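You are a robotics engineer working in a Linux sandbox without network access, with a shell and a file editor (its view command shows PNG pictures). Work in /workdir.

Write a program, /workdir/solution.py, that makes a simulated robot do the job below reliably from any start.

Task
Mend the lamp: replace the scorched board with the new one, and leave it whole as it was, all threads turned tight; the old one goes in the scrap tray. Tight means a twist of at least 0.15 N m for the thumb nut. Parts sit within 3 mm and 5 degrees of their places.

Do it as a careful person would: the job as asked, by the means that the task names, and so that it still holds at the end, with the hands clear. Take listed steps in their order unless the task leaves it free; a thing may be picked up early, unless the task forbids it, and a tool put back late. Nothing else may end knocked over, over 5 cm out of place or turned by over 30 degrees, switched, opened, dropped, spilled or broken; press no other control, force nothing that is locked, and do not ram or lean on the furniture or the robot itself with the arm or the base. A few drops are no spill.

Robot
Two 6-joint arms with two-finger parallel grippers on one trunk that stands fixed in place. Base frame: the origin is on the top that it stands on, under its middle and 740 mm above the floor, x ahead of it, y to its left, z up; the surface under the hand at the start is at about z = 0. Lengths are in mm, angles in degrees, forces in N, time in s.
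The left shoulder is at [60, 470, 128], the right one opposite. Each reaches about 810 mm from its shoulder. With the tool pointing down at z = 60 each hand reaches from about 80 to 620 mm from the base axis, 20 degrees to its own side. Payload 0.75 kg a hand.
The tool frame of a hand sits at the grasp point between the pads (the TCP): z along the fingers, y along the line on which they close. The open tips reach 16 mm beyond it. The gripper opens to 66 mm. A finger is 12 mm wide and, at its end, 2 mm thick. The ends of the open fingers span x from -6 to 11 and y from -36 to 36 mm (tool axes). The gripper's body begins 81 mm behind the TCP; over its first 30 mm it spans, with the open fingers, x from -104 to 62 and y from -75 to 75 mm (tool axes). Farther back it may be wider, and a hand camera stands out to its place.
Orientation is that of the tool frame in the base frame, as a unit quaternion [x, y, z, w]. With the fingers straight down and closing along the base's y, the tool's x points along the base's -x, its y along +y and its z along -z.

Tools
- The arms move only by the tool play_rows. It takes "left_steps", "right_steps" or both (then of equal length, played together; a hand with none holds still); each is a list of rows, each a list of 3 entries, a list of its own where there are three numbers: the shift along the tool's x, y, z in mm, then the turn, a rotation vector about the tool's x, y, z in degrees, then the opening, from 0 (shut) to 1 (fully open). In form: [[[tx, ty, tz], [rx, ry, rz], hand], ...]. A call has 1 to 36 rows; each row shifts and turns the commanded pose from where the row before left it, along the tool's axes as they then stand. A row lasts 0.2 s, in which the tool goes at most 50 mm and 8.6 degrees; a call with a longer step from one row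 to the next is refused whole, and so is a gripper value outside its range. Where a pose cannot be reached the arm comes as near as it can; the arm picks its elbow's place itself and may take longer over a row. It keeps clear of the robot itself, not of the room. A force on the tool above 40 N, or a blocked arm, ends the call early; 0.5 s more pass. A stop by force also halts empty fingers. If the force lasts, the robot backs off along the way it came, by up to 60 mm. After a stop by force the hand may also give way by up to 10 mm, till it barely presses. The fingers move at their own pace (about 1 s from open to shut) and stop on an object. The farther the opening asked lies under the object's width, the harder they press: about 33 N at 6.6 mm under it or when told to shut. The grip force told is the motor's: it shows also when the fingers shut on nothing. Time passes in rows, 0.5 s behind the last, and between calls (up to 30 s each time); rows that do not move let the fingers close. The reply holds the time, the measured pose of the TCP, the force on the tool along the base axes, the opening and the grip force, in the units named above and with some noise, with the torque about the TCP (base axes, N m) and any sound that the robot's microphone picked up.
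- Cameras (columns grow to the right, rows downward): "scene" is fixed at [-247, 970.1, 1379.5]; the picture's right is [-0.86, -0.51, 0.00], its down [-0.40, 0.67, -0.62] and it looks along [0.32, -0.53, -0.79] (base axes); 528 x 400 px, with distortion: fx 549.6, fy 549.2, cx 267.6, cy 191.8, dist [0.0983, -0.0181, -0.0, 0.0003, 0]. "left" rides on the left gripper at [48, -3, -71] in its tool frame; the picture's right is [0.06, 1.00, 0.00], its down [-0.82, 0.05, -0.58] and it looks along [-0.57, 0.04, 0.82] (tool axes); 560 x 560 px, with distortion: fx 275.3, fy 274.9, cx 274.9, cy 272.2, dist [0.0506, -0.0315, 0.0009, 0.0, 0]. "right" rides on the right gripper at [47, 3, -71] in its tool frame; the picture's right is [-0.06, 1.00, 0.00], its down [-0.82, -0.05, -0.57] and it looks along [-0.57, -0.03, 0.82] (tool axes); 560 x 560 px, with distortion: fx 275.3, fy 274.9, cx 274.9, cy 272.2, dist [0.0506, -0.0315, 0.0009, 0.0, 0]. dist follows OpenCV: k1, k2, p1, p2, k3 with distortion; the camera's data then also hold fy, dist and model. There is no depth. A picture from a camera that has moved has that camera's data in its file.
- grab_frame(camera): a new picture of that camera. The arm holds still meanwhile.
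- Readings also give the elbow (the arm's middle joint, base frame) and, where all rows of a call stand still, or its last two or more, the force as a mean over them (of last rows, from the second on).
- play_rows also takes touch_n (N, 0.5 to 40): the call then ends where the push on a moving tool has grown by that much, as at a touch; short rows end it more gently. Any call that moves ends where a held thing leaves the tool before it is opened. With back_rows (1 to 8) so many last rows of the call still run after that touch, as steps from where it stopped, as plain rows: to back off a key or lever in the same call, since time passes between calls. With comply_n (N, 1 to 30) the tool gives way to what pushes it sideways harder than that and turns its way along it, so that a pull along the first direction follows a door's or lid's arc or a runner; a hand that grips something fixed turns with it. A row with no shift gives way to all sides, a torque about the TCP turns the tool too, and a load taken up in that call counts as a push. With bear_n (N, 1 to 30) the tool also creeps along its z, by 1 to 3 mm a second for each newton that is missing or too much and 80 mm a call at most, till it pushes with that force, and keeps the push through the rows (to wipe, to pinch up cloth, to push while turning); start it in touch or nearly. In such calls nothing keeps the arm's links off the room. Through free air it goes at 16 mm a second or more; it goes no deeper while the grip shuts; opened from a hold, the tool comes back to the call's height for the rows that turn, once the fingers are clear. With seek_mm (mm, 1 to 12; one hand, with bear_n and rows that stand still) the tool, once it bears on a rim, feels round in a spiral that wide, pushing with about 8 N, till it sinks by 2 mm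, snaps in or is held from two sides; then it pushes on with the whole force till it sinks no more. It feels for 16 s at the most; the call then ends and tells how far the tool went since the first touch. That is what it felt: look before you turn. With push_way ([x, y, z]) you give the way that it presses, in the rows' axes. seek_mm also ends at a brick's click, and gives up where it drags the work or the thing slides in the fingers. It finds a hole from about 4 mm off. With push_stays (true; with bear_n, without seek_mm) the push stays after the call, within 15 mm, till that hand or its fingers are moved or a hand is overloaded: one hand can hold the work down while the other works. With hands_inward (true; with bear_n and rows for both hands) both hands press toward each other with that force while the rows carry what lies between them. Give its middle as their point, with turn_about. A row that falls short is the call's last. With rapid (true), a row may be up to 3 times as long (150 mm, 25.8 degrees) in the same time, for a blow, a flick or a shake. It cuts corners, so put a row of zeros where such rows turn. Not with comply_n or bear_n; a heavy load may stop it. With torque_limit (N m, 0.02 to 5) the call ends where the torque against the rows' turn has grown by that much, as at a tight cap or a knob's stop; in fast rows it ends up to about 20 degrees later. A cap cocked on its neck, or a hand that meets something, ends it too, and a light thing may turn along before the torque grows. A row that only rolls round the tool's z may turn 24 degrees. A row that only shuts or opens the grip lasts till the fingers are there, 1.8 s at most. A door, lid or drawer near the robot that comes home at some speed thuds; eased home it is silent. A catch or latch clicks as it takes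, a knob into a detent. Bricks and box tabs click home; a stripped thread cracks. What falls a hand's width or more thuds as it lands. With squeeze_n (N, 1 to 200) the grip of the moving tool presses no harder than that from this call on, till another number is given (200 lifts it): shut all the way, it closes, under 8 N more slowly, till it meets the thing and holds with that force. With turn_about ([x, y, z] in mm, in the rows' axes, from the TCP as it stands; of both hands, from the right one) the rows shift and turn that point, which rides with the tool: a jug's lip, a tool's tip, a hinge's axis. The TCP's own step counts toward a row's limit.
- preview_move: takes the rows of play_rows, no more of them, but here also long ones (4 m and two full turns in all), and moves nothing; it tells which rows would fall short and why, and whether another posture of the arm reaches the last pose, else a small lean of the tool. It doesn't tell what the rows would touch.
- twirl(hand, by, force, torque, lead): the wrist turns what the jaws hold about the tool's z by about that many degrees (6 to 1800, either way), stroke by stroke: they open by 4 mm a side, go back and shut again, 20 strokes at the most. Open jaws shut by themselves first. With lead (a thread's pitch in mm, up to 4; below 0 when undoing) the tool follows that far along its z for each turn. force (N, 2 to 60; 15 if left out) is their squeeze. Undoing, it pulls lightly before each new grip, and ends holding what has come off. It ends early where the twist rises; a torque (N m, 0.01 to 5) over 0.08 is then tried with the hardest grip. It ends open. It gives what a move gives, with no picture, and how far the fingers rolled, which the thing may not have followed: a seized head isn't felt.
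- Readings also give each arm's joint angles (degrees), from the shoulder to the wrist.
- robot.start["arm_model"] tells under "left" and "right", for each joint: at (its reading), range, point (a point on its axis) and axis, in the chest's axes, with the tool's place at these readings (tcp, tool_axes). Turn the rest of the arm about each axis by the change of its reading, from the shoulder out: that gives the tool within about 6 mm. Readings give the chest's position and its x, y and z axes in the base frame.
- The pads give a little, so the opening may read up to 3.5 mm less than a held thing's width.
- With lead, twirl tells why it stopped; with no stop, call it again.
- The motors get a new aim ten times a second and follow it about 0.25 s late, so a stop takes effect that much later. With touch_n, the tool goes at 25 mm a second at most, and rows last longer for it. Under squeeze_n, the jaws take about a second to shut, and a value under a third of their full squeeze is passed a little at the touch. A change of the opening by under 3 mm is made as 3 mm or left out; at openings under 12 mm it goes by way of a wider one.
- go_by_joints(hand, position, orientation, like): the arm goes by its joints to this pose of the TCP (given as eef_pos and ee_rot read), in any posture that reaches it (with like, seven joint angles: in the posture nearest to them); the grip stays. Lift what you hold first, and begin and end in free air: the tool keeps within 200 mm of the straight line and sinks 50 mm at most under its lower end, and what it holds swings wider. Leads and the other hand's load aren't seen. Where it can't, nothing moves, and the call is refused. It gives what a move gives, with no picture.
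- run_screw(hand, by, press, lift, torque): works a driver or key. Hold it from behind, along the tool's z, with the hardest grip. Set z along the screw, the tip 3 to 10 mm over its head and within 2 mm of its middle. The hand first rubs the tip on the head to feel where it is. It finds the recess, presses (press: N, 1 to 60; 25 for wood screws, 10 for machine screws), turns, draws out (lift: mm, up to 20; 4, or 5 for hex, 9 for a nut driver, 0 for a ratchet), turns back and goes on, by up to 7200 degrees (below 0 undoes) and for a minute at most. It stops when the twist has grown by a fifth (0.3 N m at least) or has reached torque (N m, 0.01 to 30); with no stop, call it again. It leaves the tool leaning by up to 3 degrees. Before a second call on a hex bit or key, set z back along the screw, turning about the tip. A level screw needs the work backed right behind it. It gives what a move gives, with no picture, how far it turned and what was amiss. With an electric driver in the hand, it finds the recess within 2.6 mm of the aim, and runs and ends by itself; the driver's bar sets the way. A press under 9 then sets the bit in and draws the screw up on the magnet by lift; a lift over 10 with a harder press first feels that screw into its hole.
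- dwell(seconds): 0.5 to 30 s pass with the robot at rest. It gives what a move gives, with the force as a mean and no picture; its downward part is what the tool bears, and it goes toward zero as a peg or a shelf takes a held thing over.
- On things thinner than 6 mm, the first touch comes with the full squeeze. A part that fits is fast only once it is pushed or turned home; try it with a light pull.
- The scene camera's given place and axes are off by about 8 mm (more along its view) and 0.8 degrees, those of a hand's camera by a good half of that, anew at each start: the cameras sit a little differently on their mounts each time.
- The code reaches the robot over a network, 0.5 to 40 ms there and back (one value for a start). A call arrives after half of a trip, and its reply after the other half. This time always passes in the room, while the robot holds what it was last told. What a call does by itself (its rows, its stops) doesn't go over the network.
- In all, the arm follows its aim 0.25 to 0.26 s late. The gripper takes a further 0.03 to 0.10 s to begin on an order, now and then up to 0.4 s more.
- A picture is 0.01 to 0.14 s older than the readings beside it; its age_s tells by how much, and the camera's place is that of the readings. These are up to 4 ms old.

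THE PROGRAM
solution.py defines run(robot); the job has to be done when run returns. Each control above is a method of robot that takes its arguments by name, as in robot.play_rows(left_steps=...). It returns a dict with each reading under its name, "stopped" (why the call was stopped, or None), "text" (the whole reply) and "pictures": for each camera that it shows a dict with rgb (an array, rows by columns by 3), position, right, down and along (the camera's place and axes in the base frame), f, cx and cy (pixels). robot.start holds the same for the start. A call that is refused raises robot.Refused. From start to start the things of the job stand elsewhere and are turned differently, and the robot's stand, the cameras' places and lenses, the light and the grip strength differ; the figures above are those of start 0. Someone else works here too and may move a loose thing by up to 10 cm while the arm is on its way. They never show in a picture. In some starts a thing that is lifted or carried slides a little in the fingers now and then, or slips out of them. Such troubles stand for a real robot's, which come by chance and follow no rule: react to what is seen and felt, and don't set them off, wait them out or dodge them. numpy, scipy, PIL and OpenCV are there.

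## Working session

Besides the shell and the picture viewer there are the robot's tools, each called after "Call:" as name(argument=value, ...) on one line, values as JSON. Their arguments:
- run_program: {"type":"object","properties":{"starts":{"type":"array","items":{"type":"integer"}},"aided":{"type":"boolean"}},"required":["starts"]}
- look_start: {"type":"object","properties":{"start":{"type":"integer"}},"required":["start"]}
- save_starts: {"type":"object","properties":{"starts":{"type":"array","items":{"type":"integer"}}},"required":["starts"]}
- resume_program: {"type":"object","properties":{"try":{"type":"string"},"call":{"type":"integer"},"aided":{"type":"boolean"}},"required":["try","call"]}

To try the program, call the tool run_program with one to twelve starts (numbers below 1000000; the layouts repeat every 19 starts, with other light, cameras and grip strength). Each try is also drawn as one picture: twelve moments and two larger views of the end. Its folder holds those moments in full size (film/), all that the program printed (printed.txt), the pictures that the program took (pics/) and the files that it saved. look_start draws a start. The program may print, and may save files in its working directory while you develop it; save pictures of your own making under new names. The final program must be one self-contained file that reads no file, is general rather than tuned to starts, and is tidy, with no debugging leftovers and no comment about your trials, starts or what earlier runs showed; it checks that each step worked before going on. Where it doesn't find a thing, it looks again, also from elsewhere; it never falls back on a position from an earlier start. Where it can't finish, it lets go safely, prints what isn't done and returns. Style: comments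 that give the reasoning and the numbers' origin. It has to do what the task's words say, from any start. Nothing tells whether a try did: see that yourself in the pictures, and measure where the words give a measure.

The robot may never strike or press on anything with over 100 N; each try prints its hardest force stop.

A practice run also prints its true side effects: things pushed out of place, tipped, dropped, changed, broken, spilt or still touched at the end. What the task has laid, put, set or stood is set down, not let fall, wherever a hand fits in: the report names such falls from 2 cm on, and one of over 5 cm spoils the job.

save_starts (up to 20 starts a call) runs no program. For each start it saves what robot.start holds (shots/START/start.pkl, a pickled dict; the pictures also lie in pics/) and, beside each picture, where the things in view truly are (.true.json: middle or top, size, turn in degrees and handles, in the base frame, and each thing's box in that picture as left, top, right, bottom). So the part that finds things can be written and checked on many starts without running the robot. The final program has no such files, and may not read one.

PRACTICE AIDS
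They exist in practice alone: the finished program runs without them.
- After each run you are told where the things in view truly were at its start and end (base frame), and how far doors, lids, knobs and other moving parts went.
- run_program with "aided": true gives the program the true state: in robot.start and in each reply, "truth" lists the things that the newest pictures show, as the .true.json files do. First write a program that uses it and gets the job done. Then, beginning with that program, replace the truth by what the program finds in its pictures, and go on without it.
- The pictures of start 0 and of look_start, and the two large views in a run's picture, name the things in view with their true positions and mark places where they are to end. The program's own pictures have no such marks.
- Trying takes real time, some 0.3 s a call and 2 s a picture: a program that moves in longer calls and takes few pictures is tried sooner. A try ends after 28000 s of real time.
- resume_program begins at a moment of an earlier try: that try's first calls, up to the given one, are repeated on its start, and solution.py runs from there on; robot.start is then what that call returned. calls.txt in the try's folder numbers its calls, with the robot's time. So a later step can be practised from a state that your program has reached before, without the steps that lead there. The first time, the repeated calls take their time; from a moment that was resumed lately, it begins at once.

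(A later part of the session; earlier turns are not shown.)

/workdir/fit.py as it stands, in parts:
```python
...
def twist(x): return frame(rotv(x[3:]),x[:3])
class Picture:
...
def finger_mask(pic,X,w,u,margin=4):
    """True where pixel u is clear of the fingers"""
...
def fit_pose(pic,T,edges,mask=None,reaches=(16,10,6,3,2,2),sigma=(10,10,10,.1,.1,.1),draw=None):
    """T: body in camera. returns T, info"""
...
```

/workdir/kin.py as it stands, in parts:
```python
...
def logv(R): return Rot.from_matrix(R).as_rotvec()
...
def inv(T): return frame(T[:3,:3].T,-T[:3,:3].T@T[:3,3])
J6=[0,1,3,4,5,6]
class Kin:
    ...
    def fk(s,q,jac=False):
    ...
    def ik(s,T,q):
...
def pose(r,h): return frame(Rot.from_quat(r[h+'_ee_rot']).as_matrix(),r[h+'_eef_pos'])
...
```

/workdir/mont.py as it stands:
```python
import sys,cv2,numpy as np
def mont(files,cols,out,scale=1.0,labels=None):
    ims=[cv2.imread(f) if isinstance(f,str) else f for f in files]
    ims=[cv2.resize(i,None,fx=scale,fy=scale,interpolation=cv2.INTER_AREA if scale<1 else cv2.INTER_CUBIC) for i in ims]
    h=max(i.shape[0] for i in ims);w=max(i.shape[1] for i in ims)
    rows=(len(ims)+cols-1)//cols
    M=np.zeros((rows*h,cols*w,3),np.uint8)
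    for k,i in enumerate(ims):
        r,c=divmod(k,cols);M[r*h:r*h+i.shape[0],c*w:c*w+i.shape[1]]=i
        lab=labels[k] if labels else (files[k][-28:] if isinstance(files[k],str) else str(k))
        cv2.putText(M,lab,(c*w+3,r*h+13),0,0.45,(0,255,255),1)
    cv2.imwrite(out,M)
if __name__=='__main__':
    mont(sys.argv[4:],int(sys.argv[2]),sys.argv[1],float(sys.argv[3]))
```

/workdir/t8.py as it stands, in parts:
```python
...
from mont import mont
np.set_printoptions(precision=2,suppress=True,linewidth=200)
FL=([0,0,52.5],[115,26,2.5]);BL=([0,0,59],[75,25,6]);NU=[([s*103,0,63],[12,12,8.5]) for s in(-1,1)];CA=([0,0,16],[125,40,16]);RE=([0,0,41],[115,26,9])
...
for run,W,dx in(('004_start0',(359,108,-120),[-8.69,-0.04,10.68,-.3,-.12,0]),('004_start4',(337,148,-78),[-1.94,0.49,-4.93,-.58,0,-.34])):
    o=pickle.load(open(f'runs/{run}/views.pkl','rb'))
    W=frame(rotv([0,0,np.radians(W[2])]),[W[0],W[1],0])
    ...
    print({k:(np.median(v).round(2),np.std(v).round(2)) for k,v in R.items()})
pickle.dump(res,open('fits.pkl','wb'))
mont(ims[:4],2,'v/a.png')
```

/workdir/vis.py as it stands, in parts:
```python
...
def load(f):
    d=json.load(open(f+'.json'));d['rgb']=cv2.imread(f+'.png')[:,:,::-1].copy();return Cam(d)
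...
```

View /workdir/v/a.png

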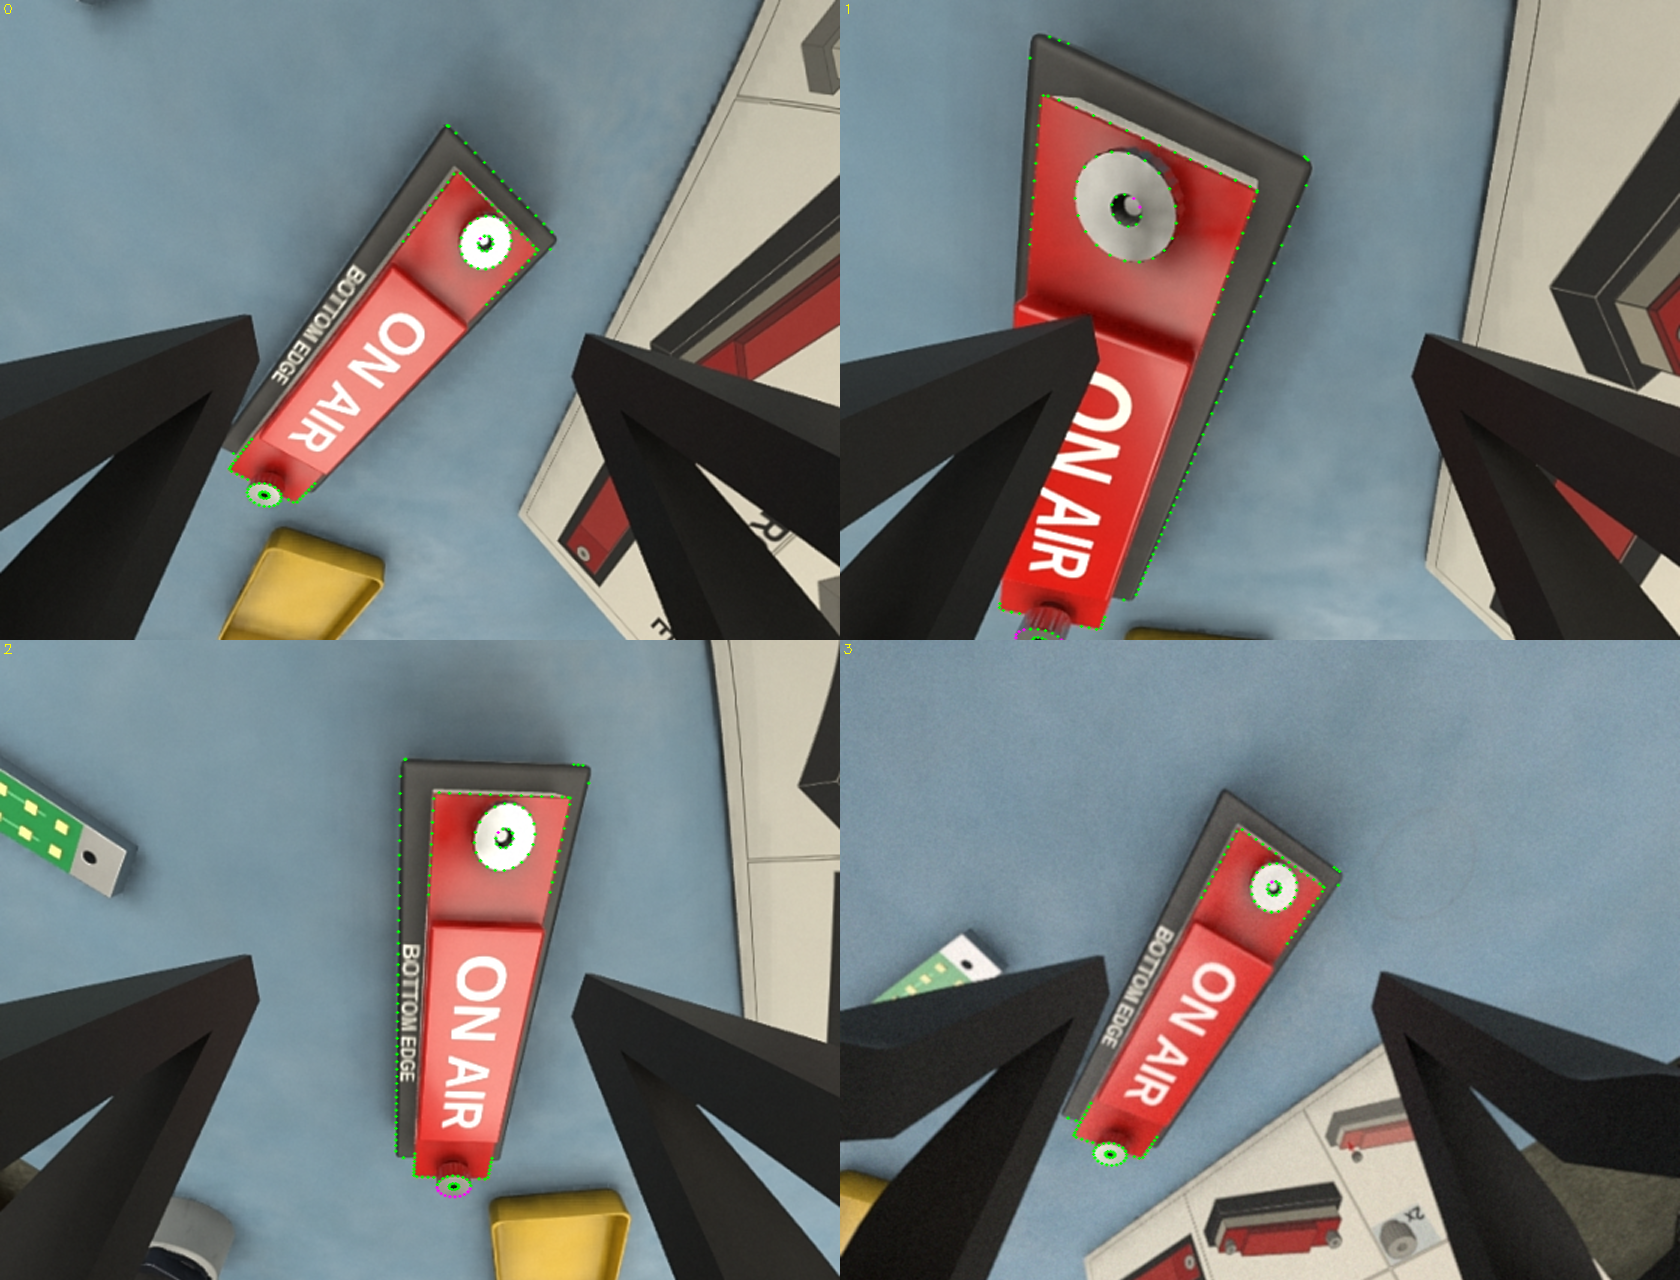

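```bash
cd /workdir; cat > t9.py <<'E'
from fit import *
import pickle
from scipy.optimize import least_squares
src=open('t8.py').read();exec(src[src.index('np.set_print'):src.index('res={}')])
res=pickle.load(open('fits.pkl','rb'))
for run in res:
    o=pickle.load(open(f'runs/{run}/views.pkl','rb'));k=Kin(o['start'],'left')
    D=[]
    for (tag_,r,T,info,X,W,_),l in zip(res[run],o['left'][6:]):
        q=k.ik(pose(r,'left'),np.array(r['left_joint angles'])[J6]);D.append([q,T,info,Picture(l[3])])
    def true(x,q,mode):
        T,J,P,A=k.fk(q,True)
        dq=x[:6].copy()
        if mode>=2:
            w=P[4];rad=lambda a,b:np.cross(A[a],b-P[a])[2]/300
            dq[1]+=x[15]*(rad(1,w)-1.3);dq[2]+=x[16]*(rad(2,w)-1);dq[4]+=x[17]*rad(4,T[:3,3])
        T=k.fk(q+dq)
        if mode>=3: T=twist(np.r_[0,0,x[20],np.radians(x[18:20]),0])@T
        return T@twist(np.r_[x[6:9],np.radians(x[9:12])])@X
    def Wof(x): return W@twist(np.r_[x[12:14],0,0,0,np.radians(x[14])])
    for rep,mode in enumerate((1,1,2,3)):
        def f(x):
            out=[]
            for q,T,info,_ in D:
                if info['good']<.85:continue
                E=inv(T)@inv(true(x,q,mode))@Wof(x)
                out.append(np.linalg.cholesky(info['H']+1e-6*np.eye(6)).T@np.r_[E[:3,3],logv(E[:3,:3])])
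            return np.r_[np.concatenate(out),x[:6]/3,x[6:9]/1,x[9:12]/.5,x[12:15]/.3,x[15:]/3]
        r=least_squares(f,np.zeros(21));x=r.x
        print(run,mode,sum(d[2]['good']>.85 for d in D),'cost %.1f'%r.cost,x)
        if rep==0:
            for d in D: d[1],d[2]=fit_pose(d[3],inv(true(x,d[0],1))@Wof(x),lamp,finger_mask(d[3],X,66,None),reaches=(8,6,3,2,2))
        else:
            e=[(Wof(x)@inv(T)@inv(X))[:3,3]-(true(x,q,mode)@inv(X))[:3,3] for q,T,i,_ in D if i['good']>.85];print('   tcp res',np.std(e,0),np.median(np.abs(e),0))
E
python3 t9.py
```

```text
004_start0 1 38 cost 207.5 [-0.62 -0.    0.16  1.4  -0.14  1.11  3.41 -0.28 -1.31  0.04  0.61 -0.03  0.2   0.57 -0.07  0.    0.    0.    0.    0.    0.  ]
004_start0 1 38 cost 206.7 [-0.62 -0.    0.16  1.4  -0.14  1.11  3.41 -0.27 -1.32  0.04  0.61 -0.03  0.2   0.57 -0.07  0.    0.    0.    0.    0.    0.  ]
   tcp res [0.36 0.38 0.39] [0.28 0.17 0.17]
004_start0 2 38 cost 199.7 [-0.63 -0.3   0.47  1.4  -0.18  1.12  3.36 -0.26 -1.16  0.05  0.62 -0.03  0.19  0.53 -0.05 -0.08  0.12 -1.17  0.    0.    0.  ]
   tcp res [0.34 0.39 0.39] [0.26 0.21 0.18]
004_start0 3 38 cost 196.1 [-0.63 -1.17  0.64  1.41 -0.13  1.11  3.46 -0.29 -0.3   0.04  0.59 -0.03  0.3   0.82 -0.06 -0.19  0.15 -1.4   0.33  0.31 -1.78]
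   tcp res [0.38 0.43 0.38] [0.3  0.24 0.18]
004_start4 1 9 cost 67.1 [ 1.1   0.29 -0.09 -3.59  0.22 -4.42  2.6  -0.57 -0.87 -0.09  1.    0.12 -0.57 -0.21 -0.66  0.    0.    0.    0.    0.    0.  ]
004_start4 1 38 cost 266.8 [ 0.98  0.3  -0.1  -3.4   0.57 -4.43  2.96 -0.11 -0.9   0.06  0.78  0.12 -2.34 -1.2  -0.51  0.    0.    0.    0.    0.    0.  ]
   tcp res [0.34 0.45 0.47] [0.32 0.28 0.3 ]
004_start4 2 38 cost 240.0 [ 0.92  1.69 -0.69 -3.35  0.68 -4.5   3.33 -0.25 -1.75  0.03  0.66  0.12 -1.92 -0.97 -0.53  0.41 -0.17  1.86  0.    0.    0.  ]
   tcp res [0.38 0.59 0.46] [0.34 0.48 0.26]
004_start4 3 38 cost 210.1 [ 0.95 -1.98  0.08 -3.35  0.73 -4.44  3.42 -0.22 -0.02  0.04  0.61  0.12 -0.95 -0.44 -0.49 -0.07 -0.07  1.47  1.27  1.31 -8.52]
   tcp res [0.4  0.67 0.47] [0.31 0.51 0.26]
```

```bash
cd /workdir; cat > t10.py <<'E'
import pickle,numpy as np
from fit import *
np.set_printoptions(precision=2,suppress=True,linewidth=200)
o=pickle.load(open('runs/003_start2/sysid.pkl','rb'))
for h in ('left','right'):
    k=Kin(o['start'],h);A=[];B=[];tg=[];C=[]
    for n,(tag_,T,r) in enumerate(o[h]):
        qr=np.array(r[h+'_joint angles'])[J6]
        qm=k.ik(pose(r,h),qr);qc=k.ik(T,qr)
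        _,J,_,_=k.fk(qm,True)
        tau=J.T@np.r_[np.array(r[h+'_ft_force'])/1000,r[h+'_wrist_torque']]
        A.append(qc-qm);B.append(tau);tg.append(tag_);C.append(pose(r,h)[:3,3]-T[:3,3])
    A=np.array(A);B=np.array(B);tg=np.array(tg)
    for j in range(6):
        m=(tg==f'j{j}') if h=='left' else tg!='x'
        p=np.polyfit(B[m,j],A[m,j],1);print(h,j,p,np.std(np.polyval(p,B[m,j])-A[m,j]).round(3),np.std(A[m,j]).round(3),'tau sd',B[m,j].std().round(2))
    for i in (range(len(A)-56,len(A),3) if h=='left' else range(0,16)): print(tg[i],A[i],B[i],C[i])
o=pickle.load(open('runs/004_start0/views.pkl','rb'))
print(np.array([(inv(pose(l[2],'left'))@Picture(l[3]).T)[:3,3] for l in o['left']]).std(0))
print(np.array([np.degrees(logv((inv(pose(l[2],'left'))@Picture(l[3]).T)[:3,:3])) for l in o['left']]).std(0))
E
python3 t10.py
```

```text
left 0 [-0.41 -0.03] 0.146 0.166 tau sd 0.19
left 1 [-0.71  0.07] 0.213 0.545 tau sd 0.71
left 2 [-0.11 -0.09] 0.162 0.246 tau sd 1.7
left 3 [-1.41  0.13] 0.194 0.301 tau sd 0.16
left 4 [-0.37 -0.01] 0.217 0.33 tau sd 0.67
left 5 [-3.43 -0.3 ] 0.312 0.322 tau sd 0.02
big [-0.07  0.68 -0.96  0.22  0.19 -0.25] [0.44 0.45 2.54 0.27 1.79 0.01] [-2.18  3.28  0.29]
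dwell [-0.13  0.45 -0.62  0.27  0.18 -0.33] [-0.54  0.53  2.07 -0.21  1.37  0.01] [-1.48  1.78  0.29]
dwell [-0.18  0.18 -0.36  0.32  0.29 -0.29] [ 0.28 -0.12  0.28  0.17  0.29  0.01] [-0.68  0.38 -0.41]
big [-0.18  0.17 -0.21  0.27 -0.01  0.02] [0.11 0.42 2.35 0.11 1.52 0.01] [-0.72  0.88 -0.02]
dwell [ 0.15  0.76 -0.9  -0.62  0.13  0.57] [-0.14  0.39  2.04 -0.24  1.11 -0.05] [-4.25 -0.32  0.19]
dwell [ 0.07  0.71 -0.75 -0.58  0.13  0.49] [ 0.03  0.09  1.09 -0.08  0.65 -0.04] [-3.65 -0.82  0.69]
big [-0.25  0.58 -0.67  0.01 -0.16 -0.02] [-0.23  0.54  2.43 -0.13  1.6   0.  ] [-3.88  1.71  0.74]
big [-0.09 -0.76  0.08  0.2  -0.1  -0.07] [-0.08 -0.08 -2.9  -0.02 -1.86  0.01] [ 0.24 -0.21 -4.98]
dwell [-0.48 -0.33  0.14  0.03  0.08 -0.81] [-0.34  0.27 -1.73 -0.12 -1.11  0.07] [-1.13 -2.01 -0.84]
dwell [-0.65 -0.12 -0.04  0.27  0.11 -1.08] [ 0.08  0.13 -1.14  0.15 -0.8   0.04] [-1.63 -1.31 -0.74]
big [-0.24 -1.28  0.65  0.37 -0.48 -0.12] [ 0.39  0.15 -2.82  0.18 -2.12 -0.01] [ 0.25 -1.81 -6.34]
big [-0.25  0.15 -1.04  0.43  0.21 -0.55] [-0.18  1.    0.92 -0.21 -0.43  0.03] [-1.28  3.24 -4.79]
dwell [-0.25  0.2  -0.77  0.37 -0.01 -0.44] [ 0.23  0.66  0.4   0.1  -0.44 -0.01] [-1.38  2.94 -3.19]
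dwell [-0.21  0.48 -0.56  0.32  0.01 -0.51] [ 0.07  0.46  0.13  0.03 -0.27 -0.02] [-1.18  2.54 -0.89]
big [-0.14  0.38 -0.88  0.01  0.17 -0.4 ] [ 0.09  1.08  1.64  0.09  0.24 -0.02] [-2.9   2.06 -2.34]
dwell [ 0.34 -0.56 -0.05 -0.3   0.33  0.13] [ 0.05 -0.1  -2.1  -0.08 -1.45 -0.02] [ 1.97  0.18 -3.27]
dwell [ 0.43 -0.38 -0.23 -0.41  0.29  0.22] [ 0.13  0.17 -1.23  0.03 -1.01  0.01] [ 0.97  0.58 -3.17]
big [ 0.22  0.82 -1.05 -0.37  0.42  0.55] [0.09 0.36 2.14 0.14 1.19 0.02] [-3.68  0.85 -0.79]
big [-0.01  0.68 -0.67  0.06  0.21 -0.29] [ 0.55  0.65  2.7   0.34  1.44 -0.01] [-1.95  1.85  1.1 ]
right 0 [0.14 0.  ] 0.153 0.155 tau sd 0.18
right 1 [ 0.06 -0.13] 0.617 0.619 tau sd 0.73
right 2 [-0.05 -0.01] 0.891 0.898 tau sd 2.33
right 3 [-0.2  -0.06] 0.168 0.169 tau sd 0.11
right 4 [-0.06  0.17] 0.584 0.593 tau sd 1.55
right 5 [-2.13  0.09] 0.266 0.271 tau sd 0.03
big [-0.06 -0.46  0.27 -0.11 -0.21 -0.04] [-0.04 -0.11 -2.55 -0.09 -1.51  0.  ] [ 0.   1.1 -1.5]
dwell [ 0.   -0.34 -0.03 -0.11 -0.03  0.13] [-0.19 -0.18 -2.72 -0.18 -1.56 -0.01] [-0.2  0.3 -2.3]
big [-0.1  -0.51  1.14 -0.04 -0.79 -0.  ] [ 0.02  1.25  3.61  0.1   2.95 -0.  ] [-0.26  1.44  1.23]
dwell [-0.1  -0.82  1.82 -0.04 -1.16 -0.11] [-0.03  1.97  4.06  0.09  2.99 -0.02] [0.34 2.14 1.93]
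dwell [-0.09 -0.87  1.93 -0.04 -1.22  0.01] [-0.15  1.54  3.51  0.02  2.67 -0.03] [0.44 2.24 2.03]
dwell [-0.1  -0.94  2.08 -0.04 -1.3   0.  ] [-0.34  1.09  3.01 -0.01  2.44 -0.03] [0.54 2.44 2.13]
dwell [-0.14 -0.94  2.08  0.06 -1.24 -0.03] [ 0.1   1.05  2.36  0.09  1.79 -0.02] [0.64 2.64 2.13]
dwell [-0.14 -1.09  2.27  0.06 -1.28 -0.03] [-0.06  0.59  1.44  0.01  1.14 -0.03] [0.94 3.04 1.73]
dwell [-0.14 -1.16  2.29  0.12 -1.33 -0.03] [-0.26  0.54  1.09 -0.05  0.81 -0.01] [1.04 2.84 1.23]
big [ 0.21 -1.05  0.65 -0.23 -0.39  0.3 ] [ 0.22 -0.3  -3.41 -0.01 -2.14 -0.03] [ 1.96  0.35 -4.48]
big [ 0.08  0.61 -0.93 -0.33  0.66  0.35] [0.39 1.56 3.88 0.27 2.28 0.03] [-1.39 -0.87  0.4 ]
big [-0.21 -0.37  0.29 -0.19  0.4  -0.33] [ 0.06 -0.11 -2.79 -0.06 -2.09 -0.  ] [ 0.85  3.45 -0.77]
big [-0.06  0.25 -0.48  0.07  0.13  0.04] [ 0.36  0.27 -0.5   0.18 -0.78 -0.01] [-0.97 -1.5  -0.99]
big [ 0.03  0.22 -0.34 -0.03  0.28  0.24] [-0.19  1.64  3.54 -0.21  1.86 -0.01] [-0.25 -0.43  0.01]
dwell [ 0.06  0.12 -0.12 -0.12  0.22  0.28] [ 0.34  1.22  3.39  0.02  1.98 -0.02] [0.25 0.07 0.41]
dwell [ 0.07  0.08 -0.03 -0.12  0.17  0.28] [ 0.42  1.33  3.48  0.09  2.01 -0.01] [0.45 0.17 0.51]
[0.22 0.53 0.16]
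[0.12 0.05 0.06]
```

```bash
cd /workdir; cat > t11.py <<'E'
import pickle,numpy as np
from fit import *
np.set_printoptions(precision=2,suppress=True,linewidth=200)
o=pickle.load(open('runs/003_start2/sysid.pkl','rb'))
for h in ('left','right'):
    L=o[h]
    for n,(tag_,T,r) in enumerate(L):
        if (tag_=='dwell' and L[n+1][0]!='dwell') or (tag_[0]=='j' and L[n+1][0]!=tag_):
            M=pose(r,h);print(h,tag_,T[:3,3],M[:3,3]-T[:3,3],np.degrees(logv(M[:3,:3]@T[:3,:3].T)),r[h+'_ft_force'])
print([ (r['time'],r['right_eef_pos']) for _,_,r in o['left'][::40]])
for run in('004_start0','004_start4'):
    o=pickle.load(open(f'runs/{run}/views.pkl','rb'))
    for l in o['left'][-12:]:
        M=pose(l[2],'left');T=l[1];print(l[0],M[:3,3]-T[:3,3],np.degrees(logv(M[:3,:3]@T[:3,:3].T)),l[2]['left_ft_force'], (inv(M)@Picture(l[3]).T)[:3,3])
E
python3 t11.py
```

```text
left dwell [300. 200. 180.] [ 1.7  0.  -3.1] [ 0.46  0.23 -0.23] [6.1, -6.5, 0.6]
left j0 [300. 200. 180.] [ 0.7 -0.2 -1.4] [0.23 0.11 0.23] [4.0, -3.4, 1.8]
left j1 [300. 200. 180.] [-1.1  0.9  3.3] [-0.11 -0.46 -0.11] [-2.5, 3.0, -0.2]
left j2 [300. 200. 180.] [-1.1 -0.9  0.7] [ 0.   -0.34  0.23] [2.9, -4.3, 2.2]
left j3 [300. 200. 180.] [-0.8  0.7  0.2] [ 0.46 -0.23  0.  ] [0.6, -0.8, 0.2]
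left j4 [300. 200. 180.] [-0.4 -1.2 -0.7] [-0.34 -0.34  0.11] [0.7, -1.9, 1.5]
left j5 [300. 200. 180.] [-1.6  0.2 -0.6] [ 0.11  0.   -0.23] [1.4, -0.1, 1.7]
left dwell [321.98 122.52 114.51] [-0.68  0.38 -0.41] [ 0.09 -0.31  0.02] [-1.3, 0.6, 0.4]
left dwell [419.25 392.72 185.41] [-2.65 -0.62  0.99] [-0.58  0.02 -0.34] [-1.1, -0.3, 0.5]
left dwell [211.33 256.81 119.24] [-1.73 -1.01 -0.34] [ 0.08 -0.22  0.43] [0.9, -1.1, -0.3]
left dwell [178.48 259.06 211.99] [-1.18  2.54 -0.89] [ 0.21 -0.24  0.27] [0.5, -1.3, -1.4]
left dwell [346.83 372.42 216.47] [-0.13  0.68 -2.47] [-0.24  0.27  0.24] [1.2, -0.2, -0.6]
right dwell [ 300. -200.  180.] [-0.2  0.3 -2.3] [-0.23  0.34  0.11] [6.4, 6.4, 2.4]
right dwell [377.16 -45.34 147.87] [1.04 2.84 1.23] [-0.23  0.02  0.1 ] [-2.2, -3.8, -1.3]
right dwell [ 408.95 -160.37  170.79] [1.15 0.97 0.21] [0.23 0.02 0.21] [-1.3, -1.3, 0.7]
right dwell [ 359.44 -137.37  139.68] [ 0.06 -0.43 -1.28] [ 0.3  -0.13  0.48] [-1.4, -1.5, -0.1]
right dwell [342.95 -83.48 153.51] [ 0.95 -0.22 -2.61] [-0.04  0.36 -0.2 ] [1.0, 2.1, -0.6]
right dwell [ 169.51 -209.99  191.85] [-0.91 -0.41  0.15] [ 0.46 -0.41  0.2 ] [-1.0, -1.0, -0.4]
[(1.3, [337.4, -102.6, 220.2]), (33.0, [337.4, -102.8, 220.2]), (62.9, [337.4, -102.8, 220.1]), (92.8, [337.4, -102.8, 220.1]), (122.9, [337.4, -102.8, 220.1]), (184.5, [337.4, -102.8, 220.1]), (335.3, [337.4, -102.8, 220.1])]
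back0 [1.88 0.68 0.  ] [ 0.16 -0.28  0.45] [-0.6, 2.1, -0.6] [ 46.71  -3.48 -70.95]
back0 [ 0.78 -0.02 -1.1 ] [ 0.3  -0.2  -0.02] [-3.6, 3.1, -0.9] [ 46.9   -3.68 -71.54]
back1 [0.08 0.38 0.8 ] [ 0.19 -0.17 -0.02] [-6.8, 7.2, -2.2] [ 47.01  -3.56 -71.36]
back1 [  0.28   0.28 -12.4 ] [ 1.68  0.97 -0.02] [4.7, -6.1, -1.5] [ 46.76  -3.45 -71.03]
back2 [ 1.88 -0.72 -9.9 ] [ 0.95  0.46 -0.02] [7.4, -7.0, -1.9] [ 47.11  -3.55 -71.33]
back2 [ 0.38  1.08 -9.7 ] [ 1.37  0.7  -0.02] [-0.8, 2.1, -4.3] [ 46.75  -3.78 -71.13]
back3 [ 0.88  1.28 -9.2 ] [1.31 0.48 0.09] [0.4, -0.3, -4.2] [ 46.8   -3.68 -71.5 ]
back3 [ 0.78  0.28 -8.4 ] [ 1.09  0.54 -0.02] [3.4, -4.0, -0.4] [ 47.12  -3.35 -71.32]
back4 [ 1.28 -0.22 -8.  ] [ 0.92  0.35 -0.02] [0.1, -0.1, -2.5] [ 46.88  -3.69 -71.53]
back4 [ 1.18 -0.12 -7.5 ] [ 0.92  0.35 -0.02] [8.0, -9.2, 2.2] [ 46.82  -3.78 -71.43]
back5 [ 0.68  0.58 -8.  ] [ 1.06  0.43 -0.13] [-0.5, 1.0, -3.2] [ 46.96  -3.62 -71.62]
back5 [ 0.68  0.48 -7.7 ] [1.03 0.32 0.34] [4.2, -5.0, -0.3] [ 46.79  -3.52 -71.41]
back0 [ 3.2   1.48 -5.8 ] [0.76 0.43 0.52] [4.6, -4.6, 0.0] [ 46.79  -2.06 -71.13]
back0 [-0.2  -0.42 -5.9 ] [0.76 0.43 0.06] [1.4, -1.8, -3.2] [ 46.81  -2.12 -71.13]
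back1 [0.4  0.88 2.1 ] [-0.09 -0.24 -0.07] [-1.2, 0.6, 2.0] [ 46.93  -2.46 -71.37]
back1 [ 0.8   0.88 -8.1 ] [ 1.07  0.8  -0.07] [4.0, -5.3, -1.4] [ 47.03  -1.99 -71.1 ]
back2 [ 2.8  -1.12 -4.1 ] [ 0.44  0.16 -0.07] [6.5, -5.5, 1.3] [ 47.03  -2.48 -71.37]
back2 [ 0.3   1.78 -7.7 ] [ 1.07  0.8  -0.05] [-0.6, -0.2, -4.3] [ 47.21  -2.35 -71.1 ]
back3 [ 1.2   1.48 -6.5 ] [0.98 0.56 0.17] [-0.6, 0.9, -4.3] [ 47.03  -2.21 -71.27]
back3 [ 0.6   0.58 -6.2 ] [0.75 0.54 0.29] [0.5, -1.7, -3.8] [ 46.83  -2.25 -71.44]
back4 [ 1.3  -0.02 -5.5 ] [0.55 0.29 0.17] [2.5, -3.4, -2.2] [ 46.72  -2.42 -71.29]
back4 [ 0.2   1.68 -5.2 ] [1.08 0.69 0.17] [1.1, -0.5, -1.5] [ 46.91  -2.31 -71.3 ]
back5 [ 1.2  -0.02 -4.7 ] [ 0.53  0.4  -0.07] [5.2, -5.2, 1.6] [ 47.    -2.37 -71.1 ]
back5 [ 0.9   0.38 -4.4 ] [0.65 0.41 0.29] [2.4, -1.2, -2.0] [ 46.95  -2.15 -71.11]
```

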